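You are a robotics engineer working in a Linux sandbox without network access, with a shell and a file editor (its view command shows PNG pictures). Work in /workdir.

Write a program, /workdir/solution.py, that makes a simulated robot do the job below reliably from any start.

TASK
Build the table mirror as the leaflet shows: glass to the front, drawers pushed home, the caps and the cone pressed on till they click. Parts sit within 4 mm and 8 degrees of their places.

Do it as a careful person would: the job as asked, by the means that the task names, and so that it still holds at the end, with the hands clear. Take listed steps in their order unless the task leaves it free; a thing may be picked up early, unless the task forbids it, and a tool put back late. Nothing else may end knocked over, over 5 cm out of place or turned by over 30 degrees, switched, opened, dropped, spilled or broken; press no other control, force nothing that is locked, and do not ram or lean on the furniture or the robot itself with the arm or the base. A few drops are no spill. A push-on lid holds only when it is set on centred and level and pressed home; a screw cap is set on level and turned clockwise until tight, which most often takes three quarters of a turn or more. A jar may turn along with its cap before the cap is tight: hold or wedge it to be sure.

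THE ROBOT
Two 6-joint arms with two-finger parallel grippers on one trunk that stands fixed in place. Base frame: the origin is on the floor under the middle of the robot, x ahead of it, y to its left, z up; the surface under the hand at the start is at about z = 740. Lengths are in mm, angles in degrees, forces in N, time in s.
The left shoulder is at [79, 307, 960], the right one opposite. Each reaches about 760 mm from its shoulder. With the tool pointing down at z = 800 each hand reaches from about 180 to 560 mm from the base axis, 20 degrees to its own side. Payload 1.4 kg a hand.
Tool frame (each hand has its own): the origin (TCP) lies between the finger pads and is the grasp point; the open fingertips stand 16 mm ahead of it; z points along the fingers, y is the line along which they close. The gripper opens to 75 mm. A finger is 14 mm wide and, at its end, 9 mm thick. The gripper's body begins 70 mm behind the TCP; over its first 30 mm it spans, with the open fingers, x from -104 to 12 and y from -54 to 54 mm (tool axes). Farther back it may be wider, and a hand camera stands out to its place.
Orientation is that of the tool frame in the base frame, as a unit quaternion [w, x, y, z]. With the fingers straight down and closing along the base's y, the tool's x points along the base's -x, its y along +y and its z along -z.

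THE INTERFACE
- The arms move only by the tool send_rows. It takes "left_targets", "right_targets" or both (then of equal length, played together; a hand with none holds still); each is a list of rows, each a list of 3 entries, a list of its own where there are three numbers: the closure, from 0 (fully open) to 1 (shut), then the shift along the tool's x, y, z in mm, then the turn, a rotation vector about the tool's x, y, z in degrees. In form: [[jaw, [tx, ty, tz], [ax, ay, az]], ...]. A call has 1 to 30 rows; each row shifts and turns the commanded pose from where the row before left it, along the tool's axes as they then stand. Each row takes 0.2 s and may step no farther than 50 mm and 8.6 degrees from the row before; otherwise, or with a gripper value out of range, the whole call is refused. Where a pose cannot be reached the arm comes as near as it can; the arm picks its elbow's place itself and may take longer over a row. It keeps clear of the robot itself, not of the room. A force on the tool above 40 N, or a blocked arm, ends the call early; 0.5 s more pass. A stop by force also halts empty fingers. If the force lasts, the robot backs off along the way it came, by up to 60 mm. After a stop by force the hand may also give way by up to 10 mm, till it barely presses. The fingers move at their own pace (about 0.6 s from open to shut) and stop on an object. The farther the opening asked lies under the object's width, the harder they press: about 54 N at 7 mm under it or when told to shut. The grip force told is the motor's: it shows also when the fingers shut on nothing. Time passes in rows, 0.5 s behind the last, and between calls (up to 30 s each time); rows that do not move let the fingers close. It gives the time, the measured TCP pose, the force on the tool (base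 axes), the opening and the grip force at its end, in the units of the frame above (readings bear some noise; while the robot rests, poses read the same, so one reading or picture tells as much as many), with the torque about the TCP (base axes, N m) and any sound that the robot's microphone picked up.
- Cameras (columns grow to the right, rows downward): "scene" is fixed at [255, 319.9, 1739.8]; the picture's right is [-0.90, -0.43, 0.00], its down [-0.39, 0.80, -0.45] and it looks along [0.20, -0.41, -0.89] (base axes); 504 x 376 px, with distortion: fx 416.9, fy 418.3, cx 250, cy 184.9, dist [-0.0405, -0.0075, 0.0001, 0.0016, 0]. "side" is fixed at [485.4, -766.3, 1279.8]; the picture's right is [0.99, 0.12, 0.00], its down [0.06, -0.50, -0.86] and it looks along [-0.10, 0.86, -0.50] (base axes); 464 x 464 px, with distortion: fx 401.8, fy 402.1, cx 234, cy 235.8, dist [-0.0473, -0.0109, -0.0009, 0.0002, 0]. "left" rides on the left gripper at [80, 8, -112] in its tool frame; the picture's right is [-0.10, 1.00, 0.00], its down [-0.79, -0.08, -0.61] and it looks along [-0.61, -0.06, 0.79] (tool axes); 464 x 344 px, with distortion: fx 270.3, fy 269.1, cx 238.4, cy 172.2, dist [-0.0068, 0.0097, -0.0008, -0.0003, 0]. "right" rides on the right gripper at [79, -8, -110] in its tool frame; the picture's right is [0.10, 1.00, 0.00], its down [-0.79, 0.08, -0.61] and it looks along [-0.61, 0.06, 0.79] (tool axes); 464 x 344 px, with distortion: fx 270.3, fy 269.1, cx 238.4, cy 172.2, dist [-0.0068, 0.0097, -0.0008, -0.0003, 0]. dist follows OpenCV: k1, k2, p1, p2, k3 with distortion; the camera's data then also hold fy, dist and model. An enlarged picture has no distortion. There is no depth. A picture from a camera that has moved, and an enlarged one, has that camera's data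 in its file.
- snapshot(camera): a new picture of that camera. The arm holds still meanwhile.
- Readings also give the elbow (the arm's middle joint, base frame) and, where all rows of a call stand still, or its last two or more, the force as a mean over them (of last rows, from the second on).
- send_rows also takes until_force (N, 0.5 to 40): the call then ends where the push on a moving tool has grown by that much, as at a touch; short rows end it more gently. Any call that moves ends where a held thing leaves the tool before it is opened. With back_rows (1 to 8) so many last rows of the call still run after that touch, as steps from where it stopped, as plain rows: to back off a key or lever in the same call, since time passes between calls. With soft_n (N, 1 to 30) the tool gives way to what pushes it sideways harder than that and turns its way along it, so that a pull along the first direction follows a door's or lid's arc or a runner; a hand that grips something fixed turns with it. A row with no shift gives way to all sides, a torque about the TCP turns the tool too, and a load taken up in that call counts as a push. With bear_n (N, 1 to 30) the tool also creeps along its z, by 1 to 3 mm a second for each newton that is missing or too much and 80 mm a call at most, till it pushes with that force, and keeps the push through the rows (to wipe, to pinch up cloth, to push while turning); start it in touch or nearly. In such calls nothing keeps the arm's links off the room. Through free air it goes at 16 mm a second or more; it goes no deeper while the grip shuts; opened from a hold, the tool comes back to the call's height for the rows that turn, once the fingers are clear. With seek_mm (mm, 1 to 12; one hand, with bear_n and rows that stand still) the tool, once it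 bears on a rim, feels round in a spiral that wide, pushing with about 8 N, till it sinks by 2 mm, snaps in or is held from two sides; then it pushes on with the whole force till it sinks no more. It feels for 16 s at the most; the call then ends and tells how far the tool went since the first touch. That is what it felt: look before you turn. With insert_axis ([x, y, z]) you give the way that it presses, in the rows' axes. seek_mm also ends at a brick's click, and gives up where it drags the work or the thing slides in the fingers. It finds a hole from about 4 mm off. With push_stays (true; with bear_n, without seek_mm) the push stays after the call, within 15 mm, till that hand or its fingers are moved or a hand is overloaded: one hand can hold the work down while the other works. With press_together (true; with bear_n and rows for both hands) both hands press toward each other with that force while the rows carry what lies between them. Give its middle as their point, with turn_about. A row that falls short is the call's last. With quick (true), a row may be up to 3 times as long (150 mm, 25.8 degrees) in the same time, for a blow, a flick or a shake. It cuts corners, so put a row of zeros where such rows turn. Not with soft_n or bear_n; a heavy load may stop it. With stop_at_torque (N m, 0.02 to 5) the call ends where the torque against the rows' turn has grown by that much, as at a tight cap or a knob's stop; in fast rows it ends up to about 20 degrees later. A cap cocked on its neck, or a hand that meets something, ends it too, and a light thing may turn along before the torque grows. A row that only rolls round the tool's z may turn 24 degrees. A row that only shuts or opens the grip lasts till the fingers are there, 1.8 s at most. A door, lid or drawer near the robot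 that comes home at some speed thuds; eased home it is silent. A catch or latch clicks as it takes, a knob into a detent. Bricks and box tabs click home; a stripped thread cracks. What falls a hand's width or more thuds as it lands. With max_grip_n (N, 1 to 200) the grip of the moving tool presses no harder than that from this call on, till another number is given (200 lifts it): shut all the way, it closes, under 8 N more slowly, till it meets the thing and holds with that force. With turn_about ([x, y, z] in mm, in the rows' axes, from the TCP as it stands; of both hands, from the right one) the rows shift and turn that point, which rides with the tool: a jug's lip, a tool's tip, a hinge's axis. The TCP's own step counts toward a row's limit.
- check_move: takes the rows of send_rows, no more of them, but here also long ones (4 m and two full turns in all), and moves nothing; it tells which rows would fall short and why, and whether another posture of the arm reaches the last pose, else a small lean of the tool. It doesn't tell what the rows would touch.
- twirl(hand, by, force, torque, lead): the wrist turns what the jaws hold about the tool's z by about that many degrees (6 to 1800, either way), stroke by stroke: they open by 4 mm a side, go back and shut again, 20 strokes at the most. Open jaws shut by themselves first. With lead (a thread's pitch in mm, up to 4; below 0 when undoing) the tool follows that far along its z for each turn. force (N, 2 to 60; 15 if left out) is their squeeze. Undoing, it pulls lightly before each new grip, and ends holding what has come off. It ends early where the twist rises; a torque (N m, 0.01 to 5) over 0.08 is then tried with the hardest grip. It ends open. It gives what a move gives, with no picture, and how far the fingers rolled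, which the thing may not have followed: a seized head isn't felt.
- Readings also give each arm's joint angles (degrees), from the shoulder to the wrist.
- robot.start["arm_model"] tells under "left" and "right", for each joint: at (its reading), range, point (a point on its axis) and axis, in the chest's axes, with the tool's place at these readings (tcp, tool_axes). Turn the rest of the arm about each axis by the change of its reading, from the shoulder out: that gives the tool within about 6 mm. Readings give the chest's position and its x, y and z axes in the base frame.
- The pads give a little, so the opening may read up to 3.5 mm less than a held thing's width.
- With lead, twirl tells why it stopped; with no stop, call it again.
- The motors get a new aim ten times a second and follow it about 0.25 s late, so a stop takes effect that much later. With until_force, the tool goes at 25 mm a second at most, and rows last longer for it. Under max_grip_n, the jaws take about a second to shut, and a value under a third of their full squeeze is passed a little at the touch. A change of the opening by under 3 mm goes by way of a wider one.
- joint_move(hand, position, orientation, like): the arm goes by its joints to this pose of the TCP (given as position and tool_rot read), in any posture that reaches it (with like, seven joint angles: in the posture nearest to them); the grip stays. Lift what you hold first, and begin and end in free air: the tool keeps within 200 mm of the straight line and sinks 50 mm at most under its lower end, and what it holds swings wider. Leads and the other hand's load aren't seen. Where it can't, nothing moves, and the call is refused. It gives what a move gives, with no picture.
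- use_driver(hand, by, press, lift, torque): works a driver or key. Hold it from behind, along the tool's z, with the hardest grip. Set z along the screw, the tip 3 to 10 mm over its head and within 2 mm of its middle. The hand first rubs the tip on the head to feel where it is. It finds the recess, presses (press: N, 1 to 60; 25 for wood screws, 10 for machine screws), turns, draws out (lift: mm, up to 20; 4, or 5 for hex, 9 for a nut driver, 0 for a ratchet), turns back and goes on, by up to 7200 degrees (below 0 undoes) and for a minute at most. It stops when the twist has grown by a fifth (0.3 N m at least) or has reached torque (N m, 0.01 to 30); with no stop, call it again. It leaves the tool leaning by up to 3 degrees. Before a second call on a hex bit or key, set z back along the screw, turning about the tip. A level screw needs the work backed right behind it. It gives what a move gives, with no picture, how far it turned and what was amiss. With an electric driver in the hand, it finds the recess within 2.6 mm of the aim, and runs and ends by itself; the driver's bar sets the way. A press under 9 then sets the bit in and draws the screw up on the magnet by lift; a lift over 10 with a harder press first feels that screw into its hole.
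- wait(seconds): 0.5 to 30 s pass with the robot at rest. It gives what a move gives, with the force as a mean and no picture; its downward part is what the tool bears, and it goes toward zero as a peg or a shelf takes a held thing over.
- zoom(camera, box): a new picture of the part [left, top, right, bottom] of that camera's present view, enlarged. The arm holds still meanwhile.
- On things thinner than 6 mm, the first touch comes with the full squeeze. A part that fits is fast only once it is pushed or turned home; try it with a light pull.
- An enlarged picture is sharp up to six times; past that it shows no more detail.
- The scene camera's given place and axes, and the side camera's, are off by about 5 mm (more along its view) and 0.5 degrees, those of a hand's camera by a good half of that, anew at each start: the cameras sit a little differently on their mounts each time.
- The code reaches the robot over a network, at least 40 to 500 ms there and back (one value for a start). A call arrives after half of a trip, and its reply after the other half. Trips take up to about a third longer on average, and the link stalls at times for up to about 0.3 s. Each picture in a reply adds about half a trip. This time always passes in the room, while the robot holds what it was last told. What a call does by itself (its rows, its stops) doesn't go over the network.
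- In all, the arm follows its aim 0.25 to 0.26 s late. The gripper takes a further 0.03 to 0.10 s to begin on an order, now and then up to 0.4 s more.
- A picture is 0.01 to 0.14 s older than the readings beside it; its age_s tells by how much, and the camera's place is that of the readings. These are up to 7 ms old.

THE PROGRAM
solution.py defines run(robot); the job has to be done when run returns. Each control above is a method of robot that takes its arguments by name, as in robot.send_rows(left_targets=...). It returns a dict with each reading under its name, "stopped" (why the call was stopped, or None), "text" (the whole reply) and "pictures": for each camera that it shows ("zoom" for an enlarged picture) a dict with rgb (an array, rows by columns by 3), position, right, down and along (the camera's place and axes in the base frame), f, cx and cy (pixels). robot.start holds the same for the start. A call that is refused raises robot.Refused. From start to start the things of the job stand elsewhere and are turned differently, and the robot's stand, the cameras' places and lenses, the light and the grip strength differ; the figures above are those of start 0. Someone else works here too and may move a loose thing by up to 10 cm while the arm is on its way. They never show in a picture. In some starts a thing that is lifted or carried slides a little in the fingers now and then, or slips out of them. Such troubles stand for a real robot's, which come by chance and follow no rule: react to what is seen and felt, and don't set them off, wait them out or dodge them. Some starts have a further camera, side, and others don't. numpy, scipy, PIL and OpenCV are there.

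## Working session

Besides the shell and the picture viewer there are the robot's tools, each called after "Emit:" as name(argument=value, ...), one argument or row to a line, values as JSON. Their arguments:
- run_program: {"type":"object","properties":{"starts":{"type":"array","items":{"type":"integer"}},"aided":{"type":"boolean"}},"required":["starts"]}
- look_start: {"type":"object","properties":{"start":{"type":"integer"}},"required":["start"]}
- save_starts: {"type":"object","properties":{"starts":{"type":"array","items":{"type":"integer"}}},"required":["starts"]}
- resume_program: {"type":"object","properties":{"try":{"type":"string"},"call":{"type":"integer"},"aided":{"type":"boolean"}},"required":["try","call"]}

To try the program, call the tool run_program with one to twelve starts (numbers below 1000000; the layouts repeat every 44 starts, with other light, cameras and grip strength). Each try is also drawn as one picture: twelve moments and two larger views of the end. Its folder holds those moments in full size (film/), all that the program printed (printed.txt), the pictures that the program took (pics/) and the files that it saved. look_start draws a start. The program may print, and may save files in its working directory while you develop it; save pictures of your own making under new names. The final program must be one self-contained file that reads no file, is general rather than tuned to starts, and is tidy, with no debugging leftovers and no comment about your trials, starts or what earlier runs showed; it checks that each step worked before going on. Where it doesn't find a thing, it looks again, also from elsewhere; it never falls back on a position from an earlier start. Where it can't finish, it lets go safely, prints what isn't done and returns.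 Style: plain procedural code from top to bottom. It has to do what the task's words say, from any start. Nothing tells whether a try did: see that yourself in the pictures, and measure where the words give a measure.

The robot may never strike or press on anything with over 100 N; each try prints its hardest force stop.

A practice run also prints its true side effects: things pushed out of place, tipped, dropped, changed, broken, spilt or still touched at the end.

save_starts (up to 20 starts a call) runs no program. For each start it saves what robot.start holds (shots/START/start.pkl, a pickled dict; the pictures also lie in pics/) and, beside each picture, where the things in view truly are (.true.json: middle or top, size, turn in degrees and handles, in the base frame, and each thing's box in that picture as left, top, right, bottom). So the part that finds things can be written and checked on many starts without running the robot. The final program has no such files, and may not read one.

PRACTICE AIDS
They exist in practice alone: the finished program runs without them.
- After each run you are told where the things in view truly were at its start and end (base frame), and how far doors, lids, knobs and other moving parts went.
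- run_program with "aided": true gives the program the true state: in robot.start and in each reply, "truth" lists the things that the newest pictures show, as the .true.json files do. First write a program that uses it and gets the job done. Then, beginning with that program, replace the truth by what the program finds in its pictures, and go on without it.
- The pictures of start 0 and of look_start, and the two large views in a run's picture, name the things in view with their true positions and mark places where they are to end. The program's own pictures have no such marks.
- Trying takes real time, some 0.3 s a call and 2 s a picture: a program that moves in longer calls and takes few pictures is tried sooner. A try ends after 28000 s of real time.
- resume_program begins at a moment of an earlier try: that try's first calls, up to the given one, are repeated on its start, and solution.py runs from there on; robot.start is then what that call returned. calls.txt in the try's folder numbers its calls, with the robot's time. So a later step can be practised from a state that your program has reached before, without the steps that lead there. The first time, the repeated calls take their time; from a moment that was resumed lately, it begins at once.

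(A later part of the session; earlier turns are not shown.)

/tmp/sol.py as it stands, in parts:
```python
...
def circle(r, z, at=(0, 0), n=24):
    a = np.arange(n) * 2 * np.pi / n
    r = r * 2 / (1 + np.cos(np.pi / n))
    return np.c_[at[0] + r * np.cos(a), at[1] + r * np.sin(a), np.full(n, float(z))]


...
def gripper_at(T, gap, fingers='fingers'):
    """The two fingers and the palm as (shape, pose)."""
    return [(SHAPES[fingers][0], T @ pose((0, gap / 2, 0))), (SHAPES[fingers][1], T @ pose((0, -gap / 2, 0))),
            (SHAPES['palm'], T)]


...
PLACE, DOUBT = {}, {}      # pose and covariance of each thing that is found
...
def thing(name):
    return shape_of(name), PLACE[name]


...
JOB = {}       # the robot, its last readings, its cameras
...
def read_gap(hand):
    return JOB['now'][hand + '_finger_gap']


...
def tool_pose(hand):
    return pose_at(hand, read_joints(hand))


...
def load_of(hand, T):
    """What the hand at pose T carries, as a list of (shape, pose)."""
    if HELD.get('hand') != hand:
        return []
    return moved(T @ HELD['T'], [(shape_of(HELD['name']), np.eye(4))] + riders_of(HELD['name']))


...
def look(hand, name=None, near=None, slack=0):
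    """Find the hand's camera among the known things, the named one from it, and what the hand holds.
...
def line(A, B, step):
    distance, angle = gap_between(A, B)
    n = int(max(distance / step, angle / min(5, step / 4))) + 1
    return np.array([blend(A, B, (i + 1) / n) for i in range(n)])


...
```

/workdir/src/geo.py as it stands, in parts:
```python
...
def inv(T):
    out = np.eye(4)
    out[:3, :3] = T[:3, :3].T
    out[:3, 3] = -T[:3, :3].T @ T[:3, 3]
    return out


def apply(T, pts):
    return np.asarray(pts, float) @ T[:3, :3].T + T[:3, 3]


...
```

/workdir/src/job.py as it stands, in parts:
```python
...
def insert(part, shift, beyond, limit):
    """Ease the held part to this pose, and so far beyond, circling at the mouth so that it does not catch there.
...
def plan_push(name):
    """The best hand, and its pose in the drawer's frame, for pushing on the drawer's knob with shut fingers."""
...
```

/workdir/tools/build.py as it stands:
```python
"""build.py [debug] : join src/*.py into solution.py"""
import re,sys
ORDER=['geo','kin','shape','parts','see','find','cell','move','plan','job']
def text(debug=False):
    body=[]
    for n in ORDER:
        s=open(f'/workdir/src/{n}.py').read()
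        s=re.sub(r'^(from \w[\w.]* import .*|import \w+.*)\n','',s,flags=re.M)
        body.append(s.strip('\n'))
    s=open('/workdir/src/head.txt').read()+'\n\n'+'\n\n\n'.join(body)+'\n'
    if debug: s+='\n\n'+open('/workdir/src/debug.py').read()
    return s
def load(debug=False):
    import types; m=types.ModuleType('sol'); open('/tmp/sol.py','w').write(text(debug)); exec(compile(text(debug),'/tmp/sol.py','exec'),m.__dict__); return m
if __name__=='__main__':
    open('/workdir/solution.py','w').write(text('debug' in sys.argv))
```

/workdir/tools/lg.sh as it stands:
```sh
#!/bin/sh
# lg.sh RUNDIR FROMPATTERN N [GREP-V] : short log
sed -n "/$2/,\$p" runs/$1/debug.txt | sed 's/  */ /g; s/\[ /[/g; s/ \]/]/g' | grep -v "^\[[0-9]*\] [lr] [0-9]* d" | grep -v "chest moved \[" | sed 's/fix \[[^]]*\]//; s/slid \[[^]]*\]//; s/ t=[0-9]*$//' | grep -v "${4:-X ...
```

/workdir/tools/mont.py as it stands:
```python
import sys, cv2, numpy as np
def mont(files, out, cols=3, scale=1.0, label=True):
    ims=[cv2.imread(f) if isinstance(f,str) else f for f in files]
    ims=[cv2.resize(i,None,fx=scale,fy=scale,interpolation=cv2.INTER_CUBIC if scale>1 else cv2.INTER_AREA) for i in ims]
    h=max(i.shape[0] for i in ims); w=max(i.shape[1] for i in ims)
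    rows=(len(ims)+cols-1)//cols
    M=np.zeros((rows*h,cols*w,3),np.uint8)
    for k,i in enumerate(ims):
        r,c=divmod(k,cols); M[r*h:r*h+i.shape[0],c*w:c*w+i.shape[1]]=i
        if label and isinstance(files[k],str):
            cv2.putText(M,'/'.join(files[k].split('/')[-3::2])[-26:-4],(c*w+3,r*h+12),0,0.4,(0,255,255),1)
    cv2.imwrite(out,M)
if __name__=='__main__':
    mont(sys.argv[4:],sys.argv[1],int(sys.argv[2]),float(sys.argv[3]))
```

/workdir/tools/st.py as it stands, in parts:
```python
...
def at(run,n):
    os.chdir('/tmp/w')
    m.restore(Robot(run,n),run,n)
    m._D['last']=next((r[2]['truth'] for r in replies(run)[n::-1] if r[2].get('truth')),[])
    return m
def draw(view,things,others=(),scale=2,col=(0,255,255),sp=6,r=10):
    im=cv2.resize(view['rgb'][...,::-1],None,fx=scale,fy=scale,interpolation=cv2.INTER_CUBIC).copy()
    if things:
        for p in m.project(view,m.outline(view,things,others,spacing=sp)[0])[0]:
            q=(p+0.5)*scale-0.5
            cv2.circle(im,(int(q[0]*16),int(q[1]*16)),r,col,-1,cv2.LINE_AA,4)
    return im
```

```bash
cd /workdir; sed -n '/^\[101\]/,/^\[137\]/p' runs/019_start0/debug.txt | grep -v MEASURE | cut -c1-200 | head -60; cat tools/st.py; ls runs/019_start0 runs/019_start0/film; python3 -c "
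import json;d=json.load(open('shots/0/pics/'+sorted(__import__('os').listdir('shots/0/pics'))[-1]));print(str(d)[:1500])"
```

```text
[101] LOOK l chest found fix [ 0.5  1.1 -0.8] m 1212/1559 0.65(0.73,0.85,431)
[101]    chest moved [-1.1  0.5  0.2 -0.  -0.3 -0.2] est [475.2 -72.4 785.3] y-89.4 t0.6 true [474.0, -73.0, 785.0] y-89.0 t0
[101] PUSH_HOME green drawer t=252
[102]   l 2 d[-32.7  -1.2 -34. ]  p[336.9  -3.5 805.6] F[ 0.  -0.9  1.8] gap 40.8 
[103]   l 1 d[0. 0. 0.]  p[335.9  -3.8 805.1] F[ 0.2  0.1 -0.6] gap 3.8 
[104] LOOK l chest found fix [ 0.8 -0.2  0.5] m 790/1027 0.65(0.70,0.88,255)
[104]    chest moved [ 0.9 -0.7  0.1 -0.  -0.   0. ] est [476.  -73.2 785.4] y-89.4 t0.6 true [474.0, -73.0, 785.0] y-89.0 t0
[105]   l 5 d[  6.7   0.8 -23.5]  p[342.5  -2.1 781.6] F[-0.3  0.2  1.5] gap 0.0 
[106]   l 2 d[ 7.  -1.2  0. ]  p[350.6  -3.1 781.2] F[ 0.9 -1.2  0.5] gap 0.0 
[107]   l 7 d[19.9 -0.   0.1]  p[368.9  -4.6 781.6] F[-1.3  1.1  0.2] gap 0.0 
[107]    lag [-1.4  1.7 -0.2]
[108]   l 5 d[14.1 -0.   0.1]  p[383.9  -4.5 781. ] F[-1.   1.   0.5] gap 0.0 
[108]    lag [-1.2  0.7  0.3]
[109]   l 5 d[14.1 -0.1 -0. ]  p[398.1  -4.8 781.5] F[-0.7  1.1 -0.1] gap 0.0 
[109]    lag [-1.4  0.6 -0.2]
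[110]   l 7 d[-21.2   0.7  22.1]  p[376.6  -3.8 801.6] F[0.4 1.4 0.4] gap 0.0 
[110] INSPECT t=269
[111]   l 24 d[ 28.6 -60.5 119.4]  p[399.4 -63.3 926.3] F[-1.5  1.9 -0.1] gap 74.6 
[113] LOOK l chest found fix [-1.2 -0.5 -0.3] m 1323/1883 0.61(0.67,0.88,438)
[113]    chest moved [-0.2  0.   0.2 -0.   0.4  0.2] est [475.8 -73.2 785.7] y-89.2 t0.2 true [474.0, -73.0, 785.0] y-89.0 t0
[114]   l 8 d[29.3 36.  -5.3]  p[414.8 -18.8 920.6] F[ 2.4 -2.   0.1] gap 74.6 
[116] LOOK l chest found fix [-1.  -0.5  0.1] m 1067/1446 0.69(0.73,0.93,364)
[116]    chest moved [ 0.4  0.8  0.1  0.   0.1 -0.1] est [476.2 -72.4 785.8] y-89.2 t0.1 true [474.0, -73.0, 785.0] y-89.0 t0
[117]   l 21 d[-397.   141.6  143.6]  p[154.1 366.2 995.8] F[ 0.4 -0.7  0. ] gap 74.6 
[118]   r 17 d[ 72.9 352.8 -41.7]  p[ 426.8 -104.4  930.2] F[-2.5 -1.1 -0.7] gap 74.8 
[120] LOOK r chest found fix [0.4 0.  1.6] m 1085/1602 0.63(0.71,0.85,362)
[120]    chest moved [-0.7 -1.7  0.1  0.3 -0.1  0.3] est [475.5 -74.  785.9] y-89.0 t0.4 true [474.0, -73.0, 785.0] y-89.0 t0
[120] TROUBLE not well seated: green drawer
[120] RECOVER t=295
[121]   r 0 d0 {'seconds': 1.0} p[ 426.9 -104.3  930.4] F[-1.1 -0.1  0.3] gap 74.8 
[122]   r 6 d[ 0.8  0.3 57.9]  p[ 428.8 -103.8  989.3] F[-1.6 -0.1 -1.4] gap 74.8 
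[122] SURVEY t=297
[123]   r 17 d[-350.9  -46.1   45.8]  p[ 156.2 -367.6  997.9] F[ 1.4 -0.3  1.3] gap 74.8 
[128] STOCK missing [] chest est [476.4 -72.2 785.9] y-89.3 t0.2 true [474.0, -73.0, 785.0] y-89.0 t0
[128] NEXT_STEP t=308
[128] PUSH_HOME green drawer t=308
[129]   r 25 d[-168.   321.7 -145.1]  p[372.9 -14.5 808.2] F[-2.4 -2.1  0.5] gap 0.0 
[130] LOOK r chest found fix [-0.7 -0.2 -0.5] m 466/654 0.61(0.66,0.89,370)
[130]    chest moved [-1.1 -1.9 -0.4 -0.4  0.2 -0. ] est [475.3 -74.2 785.5] y-89.3 t0.3 true [474.0, -73.0, 785.0] y-89.0 t0
[131]   r 5 d[  9.7  -2.9 -23. ]  p[383.3 -17.  785.5] F[-1.6 -1.2  0.4] gap 0.0 
[132]   r 2 d[ 6.4 -0.  -0.2]  p[389.3 -16.8 785.5] F[-1.4 -1.  -0.2] gap 0.0 
[133]   r 5 d[12.9 -0.4 -0.2]  p[402.7 -17.8 785. ] F[-1.6 -1.2 -0.1] gap 0.0 
[133]    lag [-0.7 -0.5  0.3]
[134]   r 7 d[-22.5  -0.5  21.9]  p[380.  -17.8 805.2] F[-0.3 -0.2 -0.7] gap 0.0 
[134] INSPECT t=323
[135]   r 19 d[ -4.3 -56.5 130.6]  p[418.5 -75.5 933.3] F[-1.5  0.3  0.4] gap 74.9 
[137] LOOK r chest found fix [-0.2  1.7 -0.2] m 1310/1847 0.59(0.72,0.75,394)
"""at(run, n): module with the state of a run after call n, whose robot replays the recorded replies"""
import sys,os,pickle; sys.path.insert(0,'/workdir/tools')
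os.environ['REPLAY']='1'
import build, numpy as np, cv2
from mont import mont
_R={}
def replies(run):
    if run not in _R:
        out=[]
        with open(f'/workdir/runs/{run}/replies.pkl','rb') as f:
            out.append((None,None,pickle.load(f)))
            try:
                while True: out.append(pickle.load(f))
            except EOFError: pass
        _R[run]=out
    return _R[run]
class Robot:
    class Refused(Exception): pass
    def __init__(s,run,n):
        s.R=replies(run); s.n=n
        s.start=next(r[2] for r in s.R[n::-1] if 'left_position' in r[2])
    def __getattr__(s,control):
        def f(**kw):
            s.n+=1; c,k,r=s.R[s.n]
            assert c==control,(s.n,c,control)
            return dict(r,pictures={c:dict(p,rgb=cv2.imdecode(p['rgb'],1)) for c,p in r.get('pictures',{}).items()})
        return f
os.makedirs('/tmp/w',exist_ok=True)
m=build.load(True)
m._say=lambda *a:print(*a)
def at(run,n):
    os.chdir('/tmp/w')
    m.restore(Robot(run,n),run,n)
    m._D['last']=next((r[2]['truth'] for r in replies(run)[n::-1] if r[2].get('truth')),[])
    return m
def draw(view,things,others=(),scale=2,col=(0,255,255),sp=6,r=10):
    im=cv2.resize(view['rgb'][...,::-1],None,fx=scale,fy=scale,interpolation=cv2.INTER_CUBIC).copy()
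    if things:
        for p in m.project(view,m.outline(view,things,others,spacing=sp)[0])[0]:
            q=(p+0.5)*scale-0.5
            cv2.circle(im,(int(q[0]*16),int(q[1]*16)),r,col,-1,cv2.LINE_AA,4)
    return im
runs/019_start0:
calls.txt
dbg
debug.txt
film
film.png
pics
printed.txt
replies.pkl
solution.py
states.pkl

runs/019_start0/film:
00_0s.png
01_42s.png
02_82s.png
03_126s.png
04_187s.png
05_258s.png
06_318s.png
07_410s.png
08_533s.png
09_615s.png
10_689s.png
11_700s.png
{'time_s': 0.0, 'things': [{'name': 'cream drawer chest', 'centre': [517.0, -57.0, 785.0], 'size': [196.0, 100.0, 74.0], 'yaw': -89.0, 'tilt': 0, 'foot_top_z': [748.0, 822.0], 'box': [260, 234, 314, 311]}, {'name': 'green mini drawer', 'centre': [396.0, 186.0, 765.0], 'size': [58.0, 105.0, 34.0], 'yaw': -89.0, 'tilt': 0, 'foot_top_z': [748.0, 782.0], 'box': [221, 209, 261, 232]}, {'name': 'pink mini drawer', 'centre': [543.0, 189.0, 765.0], 'size': [58.0, 105.0, 34.0], 'yaw': -89.0, 'tilt': 0, 'foot_top_z': [748.0, 782.0], 'box': [276, 212, 316, 235]}, {'name': 'purple mini drawer', 'centre': [397.0, 96.0, 765.0], 'size': [58.0, 105.0, 34.0], 'yaw': -89.0, 'tilt': 0, 'foot_top_z': [748.0, 782.0], 'box': [217, 225, 260, 250]}, {'name': 'gold mirror post', 'centre': [485.0, -232.0, 805.0], 'size': [14.0, 14.0, 107.0], 'yaw': -89.0, 'tilt': 0, 'foot_top_z': [752.0, 859.0], 'box': [263, 288, 274, 334]}, {'name': 'gold mirror post', 'centre': [486.0, -312.0, 805.0], 'size': [14.0, 14.0, 107.0], 'yaw': -89.0, 'tilt': 0, 'foot_top_z': [752.0, 859.0], 'box': [261, 320, 273, 369]}, {'name': 'round pink mirror', 'centre': [576.0, -271.0, 812.0], 'size': [161.0, 10.0, 116.0], 'yaw': -89.0, 'tilt': 0, 'foot_top_z': [754.0, 870.0], 'box': [315, 296, 332, 376]}, {'name': 'blue earring dish', 'centre': [373.0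, -65.0, 756.0], 'size': [44.0, 44.0, 16.0], 'yaw': 11.0, 'tilt': 0, 'foot_top_z': [748.0, 764.0], 'box': [209, 268, 229, 285]}, {'name': 'white post cap', 'centre': [369.0, -204.0, 759
```

View /workdir/start0/pics/000_scene.png

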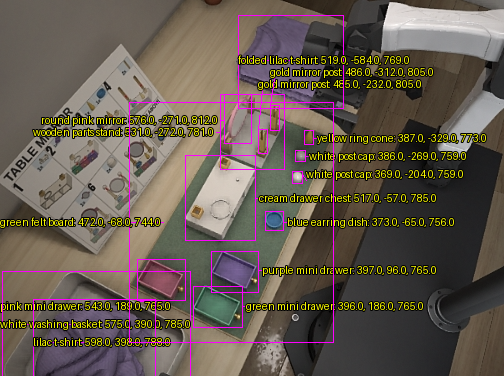

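```bash
cd /workdir; ls v | head -80; ls runs; ls runs/001*/ runs/001*/pics | head -40
```

```text
X.pkl
a.jpg
a.png
b.png
c.png
groups.pkl
groups2.pkl
groups3.pkl
m2.txt
par.pkl
002_start0
003_start0
004_start0
005_start0
005_start17
005_start5
006_start1
006_start10
006_start12
006_start16
006_start2
006_start3
006_start4
006_start5
006_start7
006_start8
007_start0
007_start5
008_start0
008_start5
009_start0
009_start5
010_start0
011_start4
012_start0
012_start5
013_start0
013_start5
014_start5
015_start5
016_start5
017_start0
018_start0
018_start5
019_start0
019_start5
019_start8ls: cannot access 'runs/001*/': No such file or directory
ls: cannot access 'runs/001*/pics': No such file or directory
```

```bash
cd /workdir; ls runs/002_start0/pics runs/003_start0/pics runs/004_start0/pics | grep -v json | head -70; grep -l -i leaflet runs/00*/solution.py
```

```text
runs/002_start0/pics:
000_left.png
000_right.png
000_scene.png
000_side.png
001_zoom.png
002_zoom.png
003_zoom.png
004_zoom.png
005_zoom.png
006_zoom.png
007_zoom.png
008_zoom.png
009_zoom.png
010_zoom.png
011_zoom.png
012_zoom.png

runs/003_start0/pics:
000_left.png
000_right.png
000_scene.png
000_side.png
021_right.png
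022_zoom.png

runs/004_start0/pics:
000_left.png
000_right.png
000_scene.png
000_side.png
001_zoom.png
002_zoom.png
003_zoom.png
004_zoom.png
005_zoom.png
006_zoom.png
007_zoom.png
008_zoom.png
009_zoom.png
014_right.png
015_zoom.png
016_zoom.png
017_zoom.png
021_right.png
022_zoom.png
023_zoom.png
024_zoom.png
028_right.png
029_zoom.png
030_zoom.png
031_zoom.png
032_zoom.png
036_right.png
037_zoom.png
038_zoom.png
043_left.png
044_zoom.png
048_left.png
049_zoom.png
053_left.png
054_zoom.png
057_left.png
058_zoom.png
060_zoom.png
runs/007_start0/solution.py
runs/007_start5/solution.py
runs/008_start0/solution.py
runs/008_start5/solution.py
runs/009_start0/solution.py
runs/009_start5/solution.py
```

```bash
cd /workdir; python3 tools/mont.py v/a.png 4 0.6 runs/002_start0/pics/00[1-9]_zoom.png runs/002_start0/pics/01*_zoom.png runs/003_start0/pics/02*png
```

```text
(no output)
```

View /workdir/v/a.png

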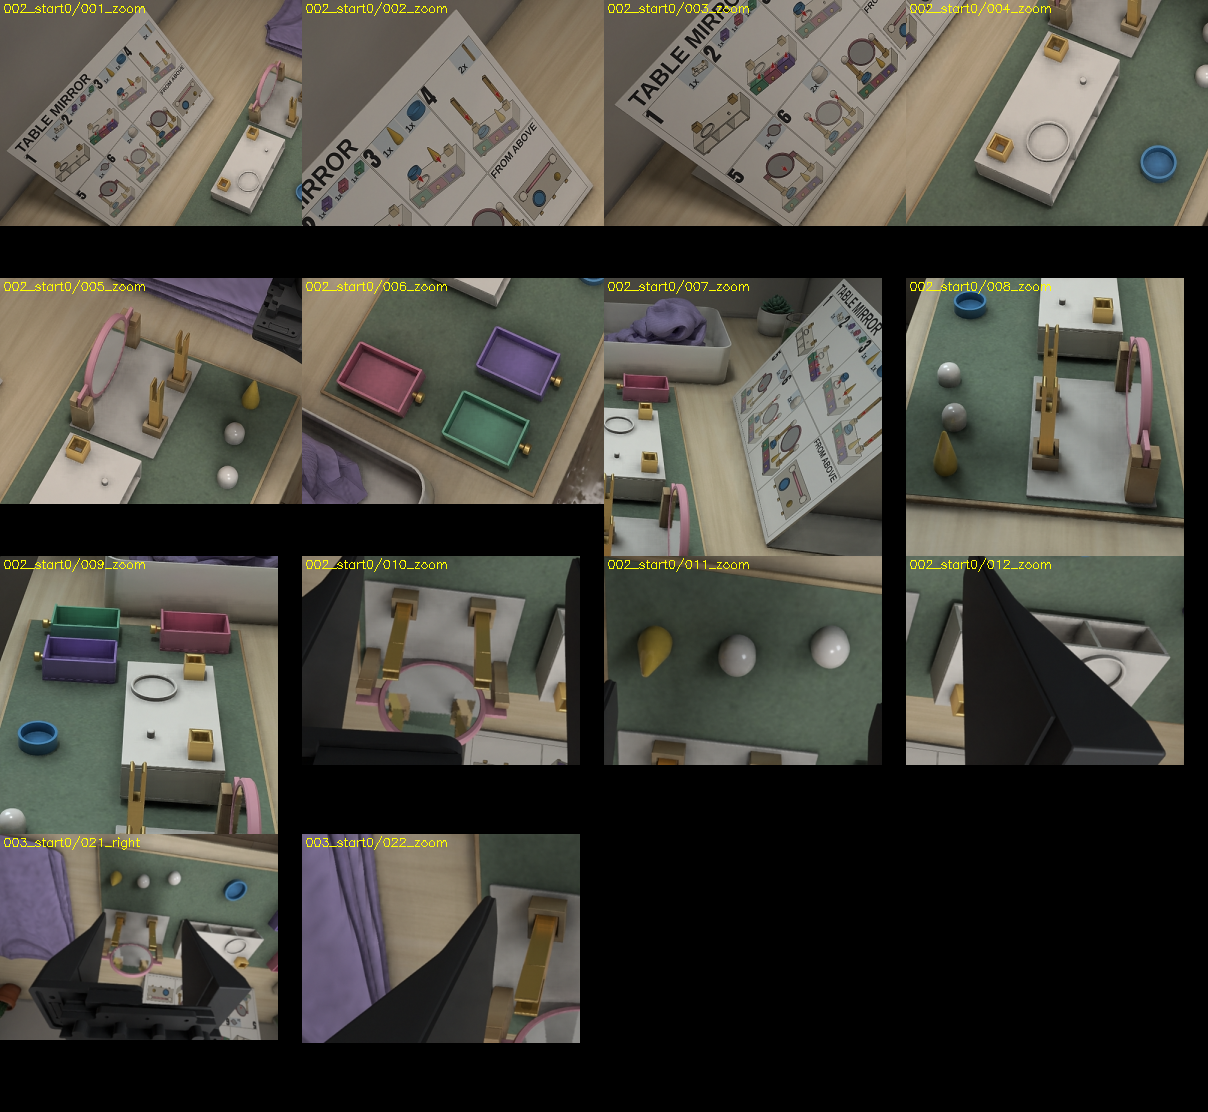

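```bash
cd /workdir; python3 -c "
import cv2
a=cv2.imread('runs/002_start0/pics/002_zoom.png');print(a.shape)
c=a[225:376,320:490];cv2.imwrite('v/a.png',cv2.resize(c,None,fx=5,fy=5,interpolation=cv2.INTER_CUBIC))"
```

```text
(376, 504, 3)
```

View /workdir/v/a.png

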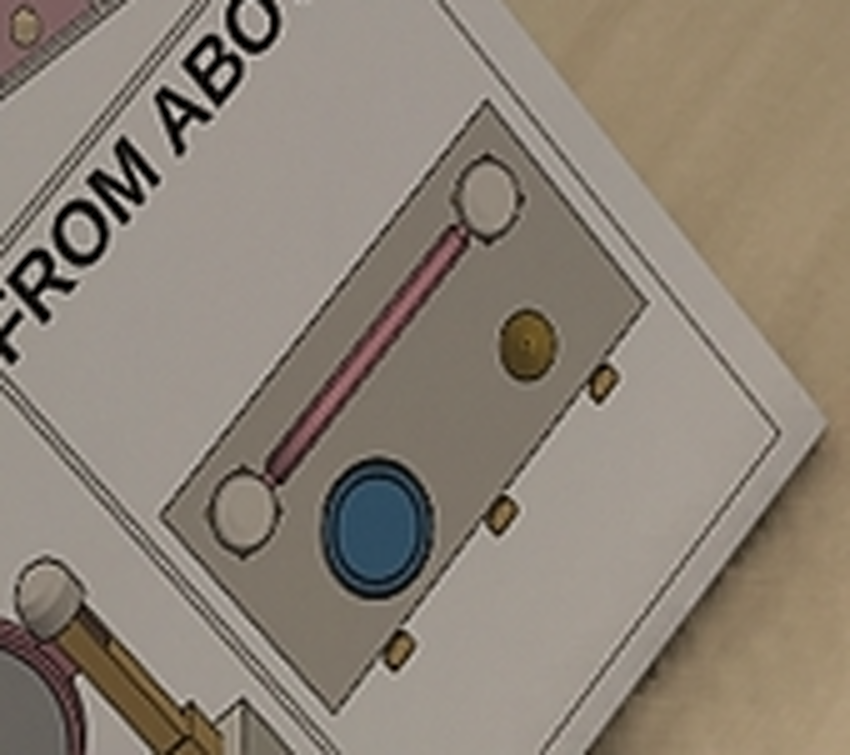

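```bash
cd /workdir; python3 -c "
import cv2,numpy as np
a=cv2.imread('v/a.png')
src=np.float32([(162,515),(487,100),(647,302),(335,712)])
s=5;dst=np.float32([(0,0),(196,0),(196,100),(0,100)])*s+40
H=cv2.getPerspectiveTransform(src,dst)
o=cv2.warpPerspective(a,H,(1060,680))
for y in (100,105,110,115): cv2.line(o,(0,y*s+40),(150,y*s+40),(0,0,255),1); cv2.line(o,(290,y*s+40),(470,y*s+40),(0,0,255),1);cv2.line(o,(590,y*s+40),(790,y*s+40),(0,0,255),1)
cv2.imwrite('v/b.png',o)"
```

```text
(no output)
```

View /workdir/v/b.png

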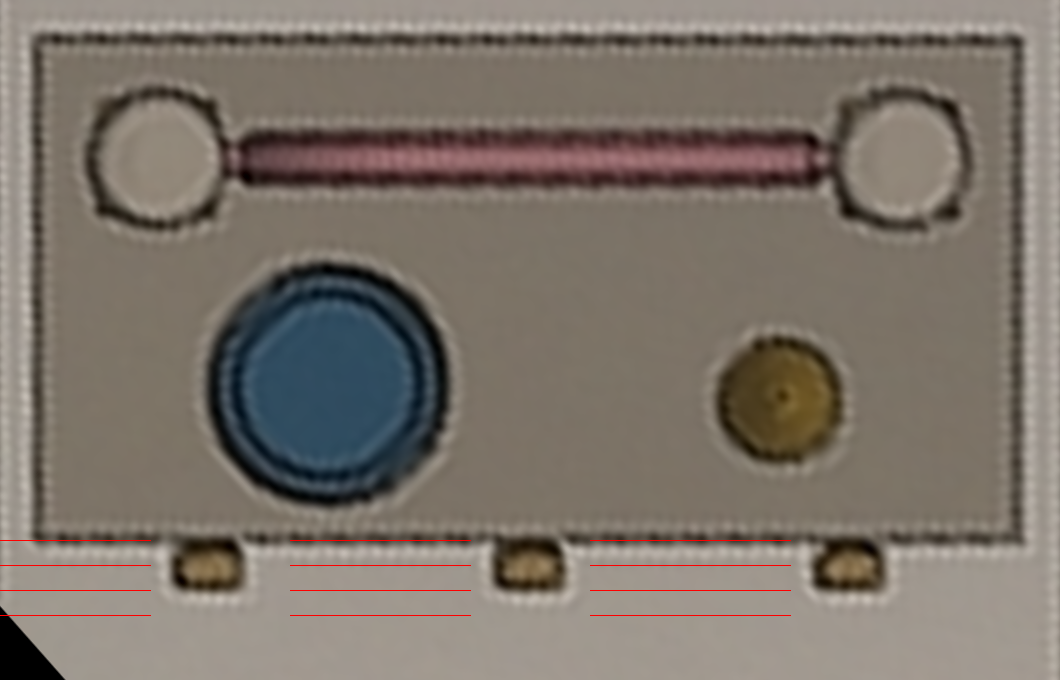

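```bash
cd /workdir; cat > /tmp/a.py <<'E'
import sys; sys.path.insert(0,'/workdir/tools')
from st import *
for run,n0,n1 in (('019_start0',101,109),('019_start0',128,133)):
    m=at(run,n0); h,G=m.plan_push('green drawer'); print(h,'\n',G)
    m=at(run,n1); T=m.inv(m.PLACE['chest'])@m.tool_pose(h); print('in chest',T[:3,3],T[:3,2], 'tip',m.apply(T,(0,0,15)))
E
OMP_NUM_THREADS=1 python3 /tmp/a.py; python3 tools/mont.py v/a.png 2 1 runs/019_start0/dbg/0104.jpg runs/019_start0/dbg/0130.jpg runs/019_start0/dbg/0137.jpg; sh tools/lg.sh 019_start5 PUSH_HOME 40 "MEASURE\|LOOK\|RECO\|SURV\|NEXT\|INSP"; cat src/geo.py | sed -n 40,75p
```

```text
left 
 [[ -0.   -1.    0.   -0. ]
 [ -0.9   0.    0.5 -30.6]
 [ -0.5   0.   -0.9  24.8]
 [  0.    0.    0.    1. ]]
in chest [-62.6 -79.7  37.2] [ 0.   0.5 -0.9] tip [-62.5 -72.2  24.2]
right 
 [[  0.9  -0.   -0.3   3.1]
 [ -0.   -1.    0.  -20. ]
 [ -0.3   0.   -0.9  25.5]
 [  0.    0.    0.    1. ]]
in chest [-60.2 -67.   37.4] [-0.3  0.  -0.9] tip [-65.3 -66.9  23.3]
[102] PUSH_HOME pink drawer
[108] lag [0.6 -0.7 -0.9]
[109] lag [0.3 -0.3 -0.6]
[110] lag [1.1 1.1 -0.4]
[120] TROUBLE not well seated: pink drawer
[128] STOCK missing [] chest est [467.3 43.8 785.2] y-91.5 t0.1 true [470.0, 44.0, 785.0] y-91.0 t0
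[128] PUSH_HOME pink drawer
[133] lag [-1. -0.5 0.3]
[137] chest moved MUCH [3.1 2.1 0. -0. -0.2 -1.7] est [469.6 45.1 785.2] y-93.0 t0.2 true [474.0, 45.0, 785.0] y-93.0 t0
[143] TROUBLE not well seated: pink drawer
[151] STOCK missing [] chest est [470.7 44.9 785.4] y-93.1 t0.0 true [474.0, 45.0, 785.0] y-93.0 t0
[151] PUSH_HOME pink drawer
[156] lag [0.2 0.9 0.8]
[160] chest moved MUCH [3.2 2.2 0.1 -0. -0.1 -2.] est [473.3 46.3 785.3] y-94.8 t0.2 true [477.0, 46.0, 785.0] y-94.0 t0
[166] chest moved MUCH [-2.2 -1.5 0.4 -0.4 -0.2 -0.1] est [471.4 45.8 785.6] y-94.9 t0.4 true [477.0, 46.0, 785.0] y-94.0 t0
[166] TROUBLE not well seated: pink drawer
[174] STOCK missing [] chest est [474.4 46.1 785.6] y-95.0 t0.4 true [477.0, 46.0, 785.0] y-94.0 t0
[174] PUSH_HOME pink drawer
[180] lag [0. 0.9 0.4]
[184] chest moved MUCH [2.5 0.9 -0.1 -0.1 -0.1 -1.3] est [476. 47. 785.3] y-95.9 t0.2 true [480.0, 47.0, 785.0] y-96.0 t0
[190] TROUBLE not well seated: pink drawer
[198] STOCK missing [] chest est [477.1 46.7 785.4] y-96.0 t0.2 true [480.0, 47.0, 785.0] y-96.0 t0
[198] PUSH_HOME pink drawer
[204] lag [0.7 0.6 -0.7]
[208] chest moved MUCH [2.1 1.3 -0.1 -0.1 -0.1 -1.4] est [478.4 47.7 785.2] y-97.2 t0.2 true [482.0, 48.0, 785.0] y-97.0 t0
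[214] TROUBLE not well seated: pink drawer
[222] STOCK missing [] chest est [479.4 47.4 785.2] y-97.4 t0.1 true [482.0, 48.0, 785.0] y-97.0 t0
[222] PUSH_HOME pink drawer
[228] lag [0.2 1.5 -0.5]
[238] TROUBLE not well seated: pink drawer
[246] STOCK missing [] chest est [479.4 47.4 785.2] y-97.4 t0.1 true [482.0, 48.0, 785.0] y-97.0 t0
[246] PUSH_HOME pink drawer
[251] lag [1.1 1.3 0.4]
[255] chest moved MUCH [3.2 1.1 0.3 -0. -0.1 -0.9] est [482.2 48.4 785.4] y-98.0 t0.2 true [486.0, 48.0, 785.0] y-98.0 t0
[261] TROUBLE not well seated: pink drawer
[269] STOCK missing [] chest est [483.1 48. 785.3] y-98.1 t0.1 true [486.0, 48.0, 785.0] y-98.0 t0
[269] PUSH_HOME pink drawer
[274] lag [0.7 0.6 0.3]
[278] chest moved MUCH [3.1 1. 0.2 0. -0.1 -0.9] est [485.9 48.9 785.3] y-98.7 t0.3 true [490.0, 49.0, 785.0] y-98.0 t0
[284] TROUBLE not well seated: pink drawer
def unit(v):
    v = np.asarray(v, float)
    return v / np.maximum(np.linalg.norm(v, axis=-1, keepdims=True), 1e-9)


def yaw_of(T):
    return np.degrees(np.arctan2(T[1, 0] - T[0, 1], T[0, 0] + T[1, 1]))


def tilt_of(T):
    return np.degrees(np.arccos(np.clip(T[2, 2], -1, 1)))


def wrap(a, period=360.0):
    return (a + period / 2) % period - period / 2


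def gap_between(A, B):
    """Distance and angle between two poses."""
    return np.linalg.norm(A[:3, 3] - B[:3, 3]), np.linalg.norm(rotvec(inv(A) @ B))


def alike(poses, T, turn, shift):
    """Which poses differ from T by less than about this turn (in radians) and shift."""
    return np.abs((poses - T)[..., :3, :] / (turn, turn, turn, shift)).max(axis=(-1, -2)) < 1


def blend(A, B, s):
    T = A @ pose(turn=s * rotvec(inv(A) @ B))
    T[:3, 3] = (1 - s) * A[:3, 3] + s * B[:3, 3]
    return T


def tool_down(p, heading=0.0, pitch=0.0, roll=0.0):
    """Tool pose whose camera faces along heading; pitch leans the fingers that way, roll sideways."""
    return pose(p, (0, 0, heading)) @ pose(turn=(roll, 0, 0)) @ pose(turn=(0, 180 - pitch, 0))
```

View /workdir/v/a.png

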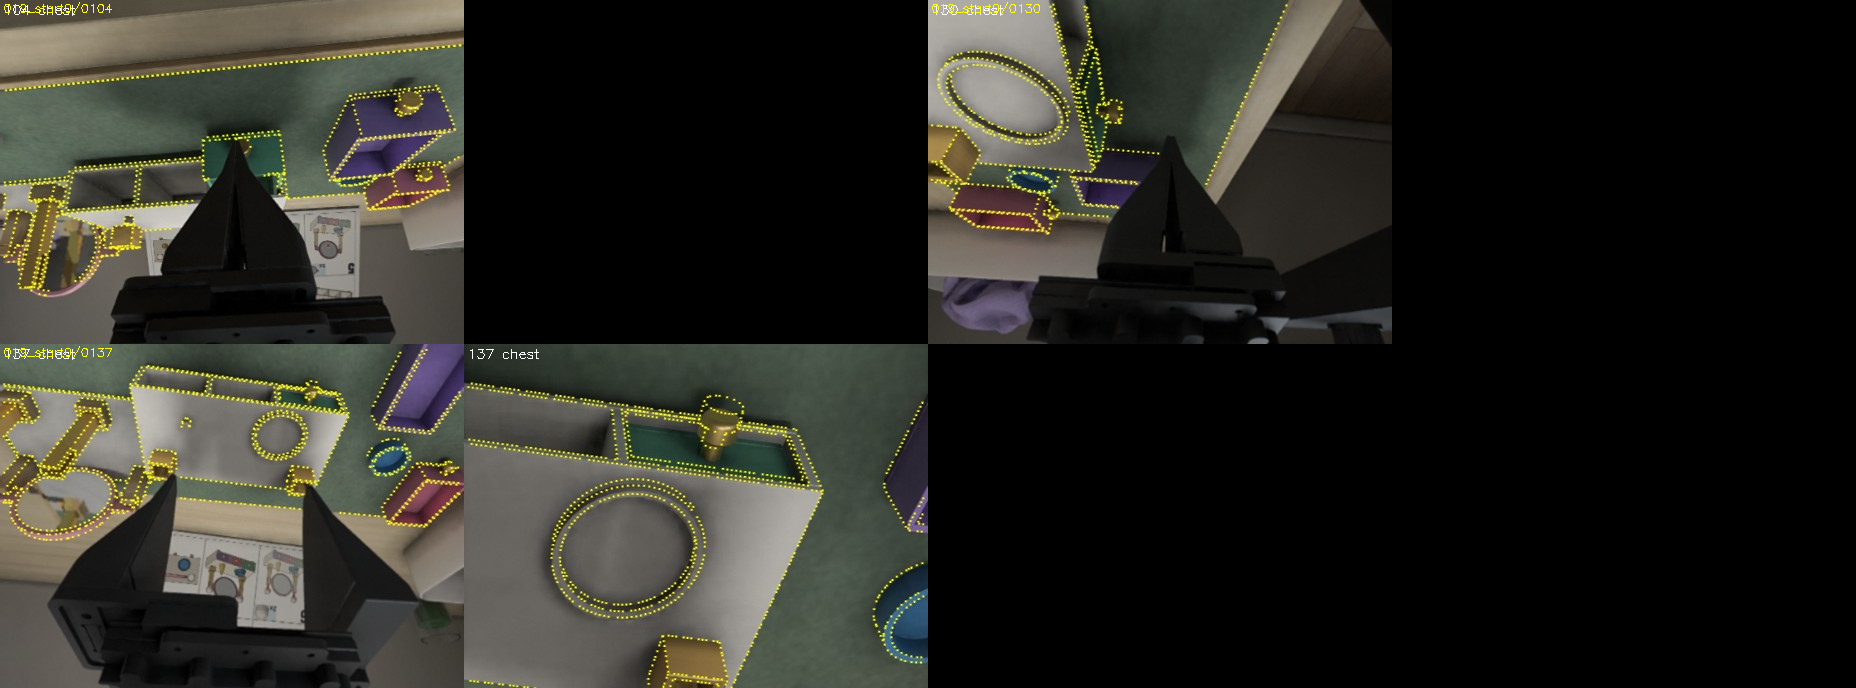

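```bash
cd /workdir; sh tools/lg.sh 019_start8 "BRING dish" 60; ls runs/019_start8/dbg | sed -n 55,90p | tr '\n' ' '
```

```text
[219] BRING dish
[219] TAKE dish left pitch 37 w 44.2 cost 1.1
[224] LOOK l dish found  m 404/495 0.53(0.75,0.59,77)
[224] dish moved [0.3 -1.2 -0.2 -0. -0.2 0.] inchest [-86.9 149.3 -8.7] r[0. 0.1 89.1] err [1.9 2.8 -1.1] ttilt 0
[226] LOOK l dish found  m 212/245 0.45(0.75,0.44,90)
[226] dish moved [0.5 -0.2 -0.1 0. 0. -0.] inchest [-86.6 149.7 -8.8] r[0. 0.2 89.1] err [2.2 3.3 -1.2] ttilt 0
[229] LINE_UP
[233] LOOK l chest found  m 613/880 0.65(0.71,0.89,294) 0.00(0.00,0.00,0) 0.00(0.00,0.00,0)
[233] held dish  inchest [-39.5 -22.1 126.4] r[0.4 -0.2 89.8] err [-0.3 2.4 -2.4] ttilt 0
[236] LOOK l chest found  m 621/1067 0.50(0.57,0.82,639) 0.59(0.83,0.59,241) 0.59(0.82,0.60,244)
[236] held dish  inchest [-39.2 -18. 73.5] r[-0.4 1.4 90.4] err [-0.1 4.5 -1.8] ttilt 0
[239] LOOK l chest found  m 733/1241 0.51(0.59,0.79,774) 0.58(0.82,0.57,285) 0.56(0.82,0.55,287)
[239] held dish  inchest [-40.1 -19.5 62.3] r[0.4 -0.9 90.1] err [1. 4.8 -1.] ttilt 1
[240] lag [-0.1 -1.4 -4.2]
[242] LOOK l chest found  m 744/1256 0.51(0.59,0.79,784) 0.56(0.86,0.49,354) 0.55(0.86,0.49,360)
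[242] held dish  inchest [-39. -19.4 56.2] r[0.2 0. 89.8] err [0.1 4. -1.2] ttilt 0
[242] STUCK dish []
[243] LINE_UP
[246] LOOK l chest found  m 633/902 0.64(0.70,0.89,301) 0.00(0.00,0.00,0) 0.00(0.00,0.00,0)
[246] held dish  inchest [-41.9 -22.9 125.6] r[0.6 -0.8 89.7] err [0.2 2.4 -0.2] ttilt 0
[249] LOOK l chest found  m 614/1069 0.48(0.56,0.81,652) 0.52(0.78,0.54,251) 0.57(0.81,0.59,246)
[249] held dish  inchest [-39. -17.5 71.4] r[-1.1 1. 90.2] err [-0.1 4.2 -0.9] ttilt 1
[252] LOOK l chest found  m 730/1237 0.50(0.59,0.79,781) 0.57(0.83,0.54,282) 0.57(0.83,0.54,282)
[252] held dish  inchest [-40.9 -18.4 61.] r[0.3 -0.3 90.5] err [0.1 4. -1.3] ttilt 0
[255] LOOK l chest found  m 724/1239 0.50(0.59,0.78,778) 0.58(0.85,0.55,315) 0.58(0.85,0.55,315)
[255] held dish  inchest [-41. -19.8 60.8] r[0.2 -0.2 90.2] err [0. 3.6 -0.6] ttilt 0
[256] lag [-1.6 -2.5 -4.2]
[258] LOOK l chest found  m 745/1261 0.51(0.60,0.79,799) 0.54(0.86,0.47,361) 0.54(0.86,0.46,367)
[258] held dish  inchest [-37.1 -19.4 56.6] r[-0.1 -0.2 89.6] err [0.9 3. -0.8] ttilt 1
[258] STUCK dish []
[259] LINE_UP
[262] LOOK l chest found  m 615/882 0.65(0.71,0.89,302) 0.00(0.00,0.00,0) 0.00(0.00,0.00,0)
[262] chest moved MUCH [2. -0.8 -0.2 0.1 1.1 0.4] est [468.5 -72. 785.5] y-89.0 t0.7 true [475.0, -73.0, 785.0] y-89.0 t0
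[262] held dish  inchest [-39.6 -23.6 125.1] r[0.5 -0.7 89.5] err [-0.6 1.8 0.3] ttilt 0
[265] LOOK l chest found  m 595/1093 0.50(0.57,0.82,650) 0.54(0.75,0.60,252) 0.56(0.80,0.57,245)
[265] held dish  inchest [-38.1 -18.5 71.1] r[-0.9 0.5 90.8] err [-0.2 3.3 -0.1] ttilt 1
[268] LOOK l chest found  m 715/1234 0.50(0.59,0.79,776) 0.53(0.83,0.49,278) 0.54(0.84,0.49,278)
[268] held dish  inchest [-39. -17.3 61.2] r[-0. 0.1 90.1] err [-0. 5.2 -1.2] ttilt 0
[271] LOOK l chest found  m 727/1244 0.50(0.59,0.78,783) 0.57(0.85,0.53,319) 0.57(0.86,0.53,318)
[271] held dish  inchest [-40.1 -18.9 60.5] r[0.2 0.2 90.1] err [-0.1 4.6 -0.9] ttilt 0
[274] LOOK l chest found  m 721/1236 0.50(0.59,0.79,776) 0.54(0.84,0.49,280) 0.54(0.84,0.49,280)
[274] held dish  inchest [-38.5 -18.9 62.4] r[0.2 0. 90.] err [0.5 4.6 -1.] ttilt 0
[275] lag [-1.5 -1.8 -4.2]
[277] LOOK l chest found  m 751/1261 0.52(0.62,0.79,798) 0.54(0.86,0.47,357) 0.54(0.86,0.46,360)
[277] held dish  inchest [-36.3 -19. 56.6] r[-0.3 -1. 89.8] err [0.6 4.4 -0.8] ttilt 1
[277] STUCK dish []
[278] LINE_UP
[281] LOOK l chest found  m 622/918 0.64(0.70,0.88,304) 0.00(0.00,0.00,0) 0.00(0.00,0.00,0)
[281] held dish  inchest [-43.2 -22.5 123.9] r[-0.1 -1.2 88.6] err [-0.1 2.1 -0.6] ttilt 0
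[284] LOOK l chest found  m 603/1065 0.48(0.55,0.80,661) 0.55(0.76,0.60,252) 0.57(0.84,0.54,240)
[284] held dish  inchest [-43.1 -18.8 71.7] r[-0. 1.6 91.1] err [0. 3.8 -0.6] ttilt 1
[287] LOOK l chest found  m 694/1246 0.50(0.60,0.78,774) 0.58(0.82,0.58,276) 0.58(0.82,0.58,275)
[287] held dish  inchest [-40.6 -16.9 60.7] r[0.2 -0.9 90.2] err [0.6 5.4 -1.3] ttilt 1
[290] LOOK l chest found  m 715/1221 0.50(0.59,0.78,774) 0.58(0.85,0.55,296) 0.58(0.85,0.55,296)
[290] held dish  inchest [-41.7 -20.3 62.4] r[0.1 -0.1 90.] err [0.3 5. -1.] ttilt 0
[291] lag [-0.1 -1. -4.3]
[293] LOOK l chest found  m 728/1237 0.50(0.59,0.79,777) 0.56(0.86,0.50,353) 0.55(0.86,0.49,356)
[293] held dish  inchest [-40.1 -19.9 56.2] r[0.1 0.5 89.9] err [-0.1 4.5 -1.2] ttilt 0
[293] STUCK dish []
[294] LINE_UP
0239.jpg 0242.jpg 0246.jpg 0249.jpg 0252.jpg 0255.jpg 0258.jpg 0262.jpg 0265.jpg 0268.jpg 0271.jpg 0274.jpg 0277.jpg 0281.jpg 0284.jpg 0287.jpg 0290.jpg 0293.jpg 0297.jpg 0300.jpg 0303.jpg 0306.jpg 0309.jpg 0312.jpg 0316.jpg 0319.jpg 0322.jpg 0325.jpg 0328.jpg 0339s.jpg 0342.jpg 0345.jpg 0348.jpg 0351.jpg 0355.jpg 0358.jpg 
```

```bash
cd /workdir; cat > /tmp/a.py <<'E'
import sys; sys.path.insert(0,'/workdir/tools')
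from st import *
m=at('019_start8',237)
m.look('left','chest',m.apply(m.PLACE['chest'],m.circle(26,54,m.RING,8)))
T=m.tool_pose('left')
th=[m.thing(n) for n in m.PLACE]+m.load_of('left',T); ot=[p+(1.0,) for p in m.gripper_at(T,m.read_gap('left'))]
ims=[draw(v,th,ot,2,sp=7,r=14) for v in m.JOB['views']]
cv2.imwrite('/workdir/v/a.png',np.hstack(ims))
E
OMP_NUM_THREADS=1 python3 /tmp/a.py
```

```text
LOOK l chest found fix [0.8 0.4 0.1] m 736/1240 0.51(0.60,0.79,772) 0.58(0.82,0.57,285) 0.56(0.82,0.55,287)
   chest moved [-0.4  0.1  0.1  0.  -0.  -0. ] est [466.2 -71.5 785.8] y-89.4 t0.4 true [474.0, -73.0, 785.0] y-89.0 t0
   held dish slid [ 0.3 -0.3 -0.8  0.1 -0.9 -0. ] inchest [-40.1 -19.5  62.3] r[ 0.4 -0.9 90.1] err [ 1.   4.7 -1. ] ttilt 1Traceback (most recent call last):
  File "/tmp/a.py", line 8, in <module>
    cv2.imwrite('/workdir/v/a.png',np.hstack(ims))
                                   ~~~~~~~~~^^^^^
    return _nx.concatenate(arrs, 1, dtype=dtype, casting=casting)
           ~~~~~~~~~~~~~~~^^^^^^^^^^^^^^^^^^^^^^^^^^^^^^^^^^^^^^^
ValueError: all the input array dimensions except for the concatenation axis must match exactly, but along dimension 0, the array at index 0 has size 688 and the array at index 1 has size 696
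```

View /workdir/v/a.png

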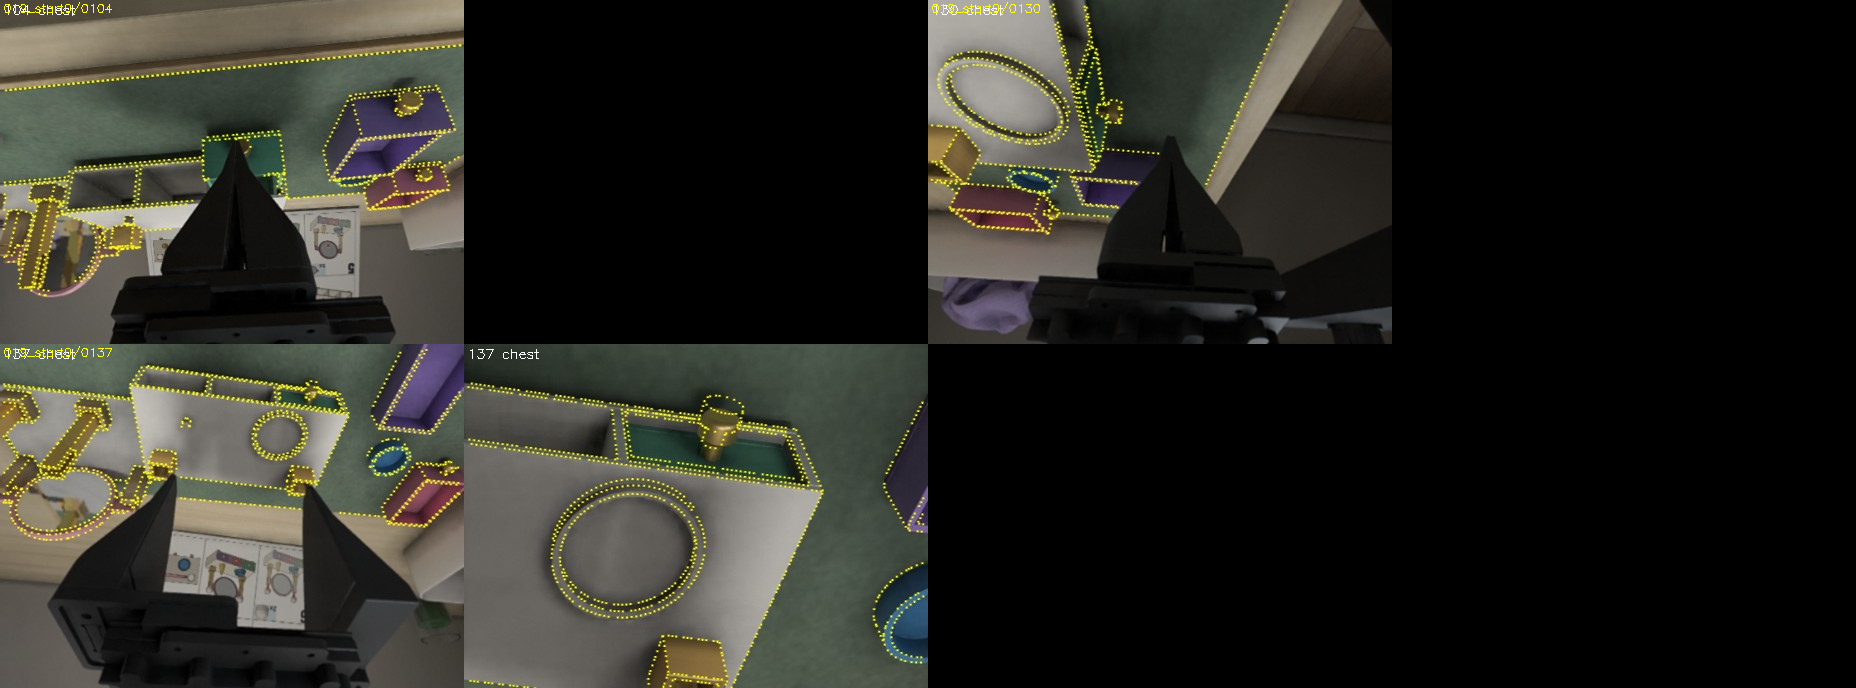

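```bash
cd /workdir; cat >> tools/st.py <<'E'
def show(hand,scale=2,sp=7,r=14,out='/workdir/v/a.png',which=None,extra=()):
    T=m.tool_pose(hand)
    th=[m.thing(n) for n in m.PLACE]+m.load_of(hand,T)+list(extra); ot=[p+(1.0,) for p in m.gripper_at(T,m.read_gap(hand))]
    vs=m.JOB['views'] if which is None else [m.JOB['views'][which]]
    ims=[draw(v,th,ot,scale,sp=sp,r=r) for v in vs]
    h=min(len(i) for i in ims)
    cv2.imwrite(out,np.hstack([i[:h] for i in ims]))
E
cat > /tmp/a.py <<'E'
import sys; sys.path.insert(0,'/workdir/tools')
from st import *
m=at('019_start8',237)
m.look('left','chest',m.apply(m.PLACE['chest'],m.circle(26,54,m.RING,8)))
show('left',1.7)
E
OMP_NUM_THREADS=1 python3 /tmp/a.py >/dev/null
```

```text
(no output)
```

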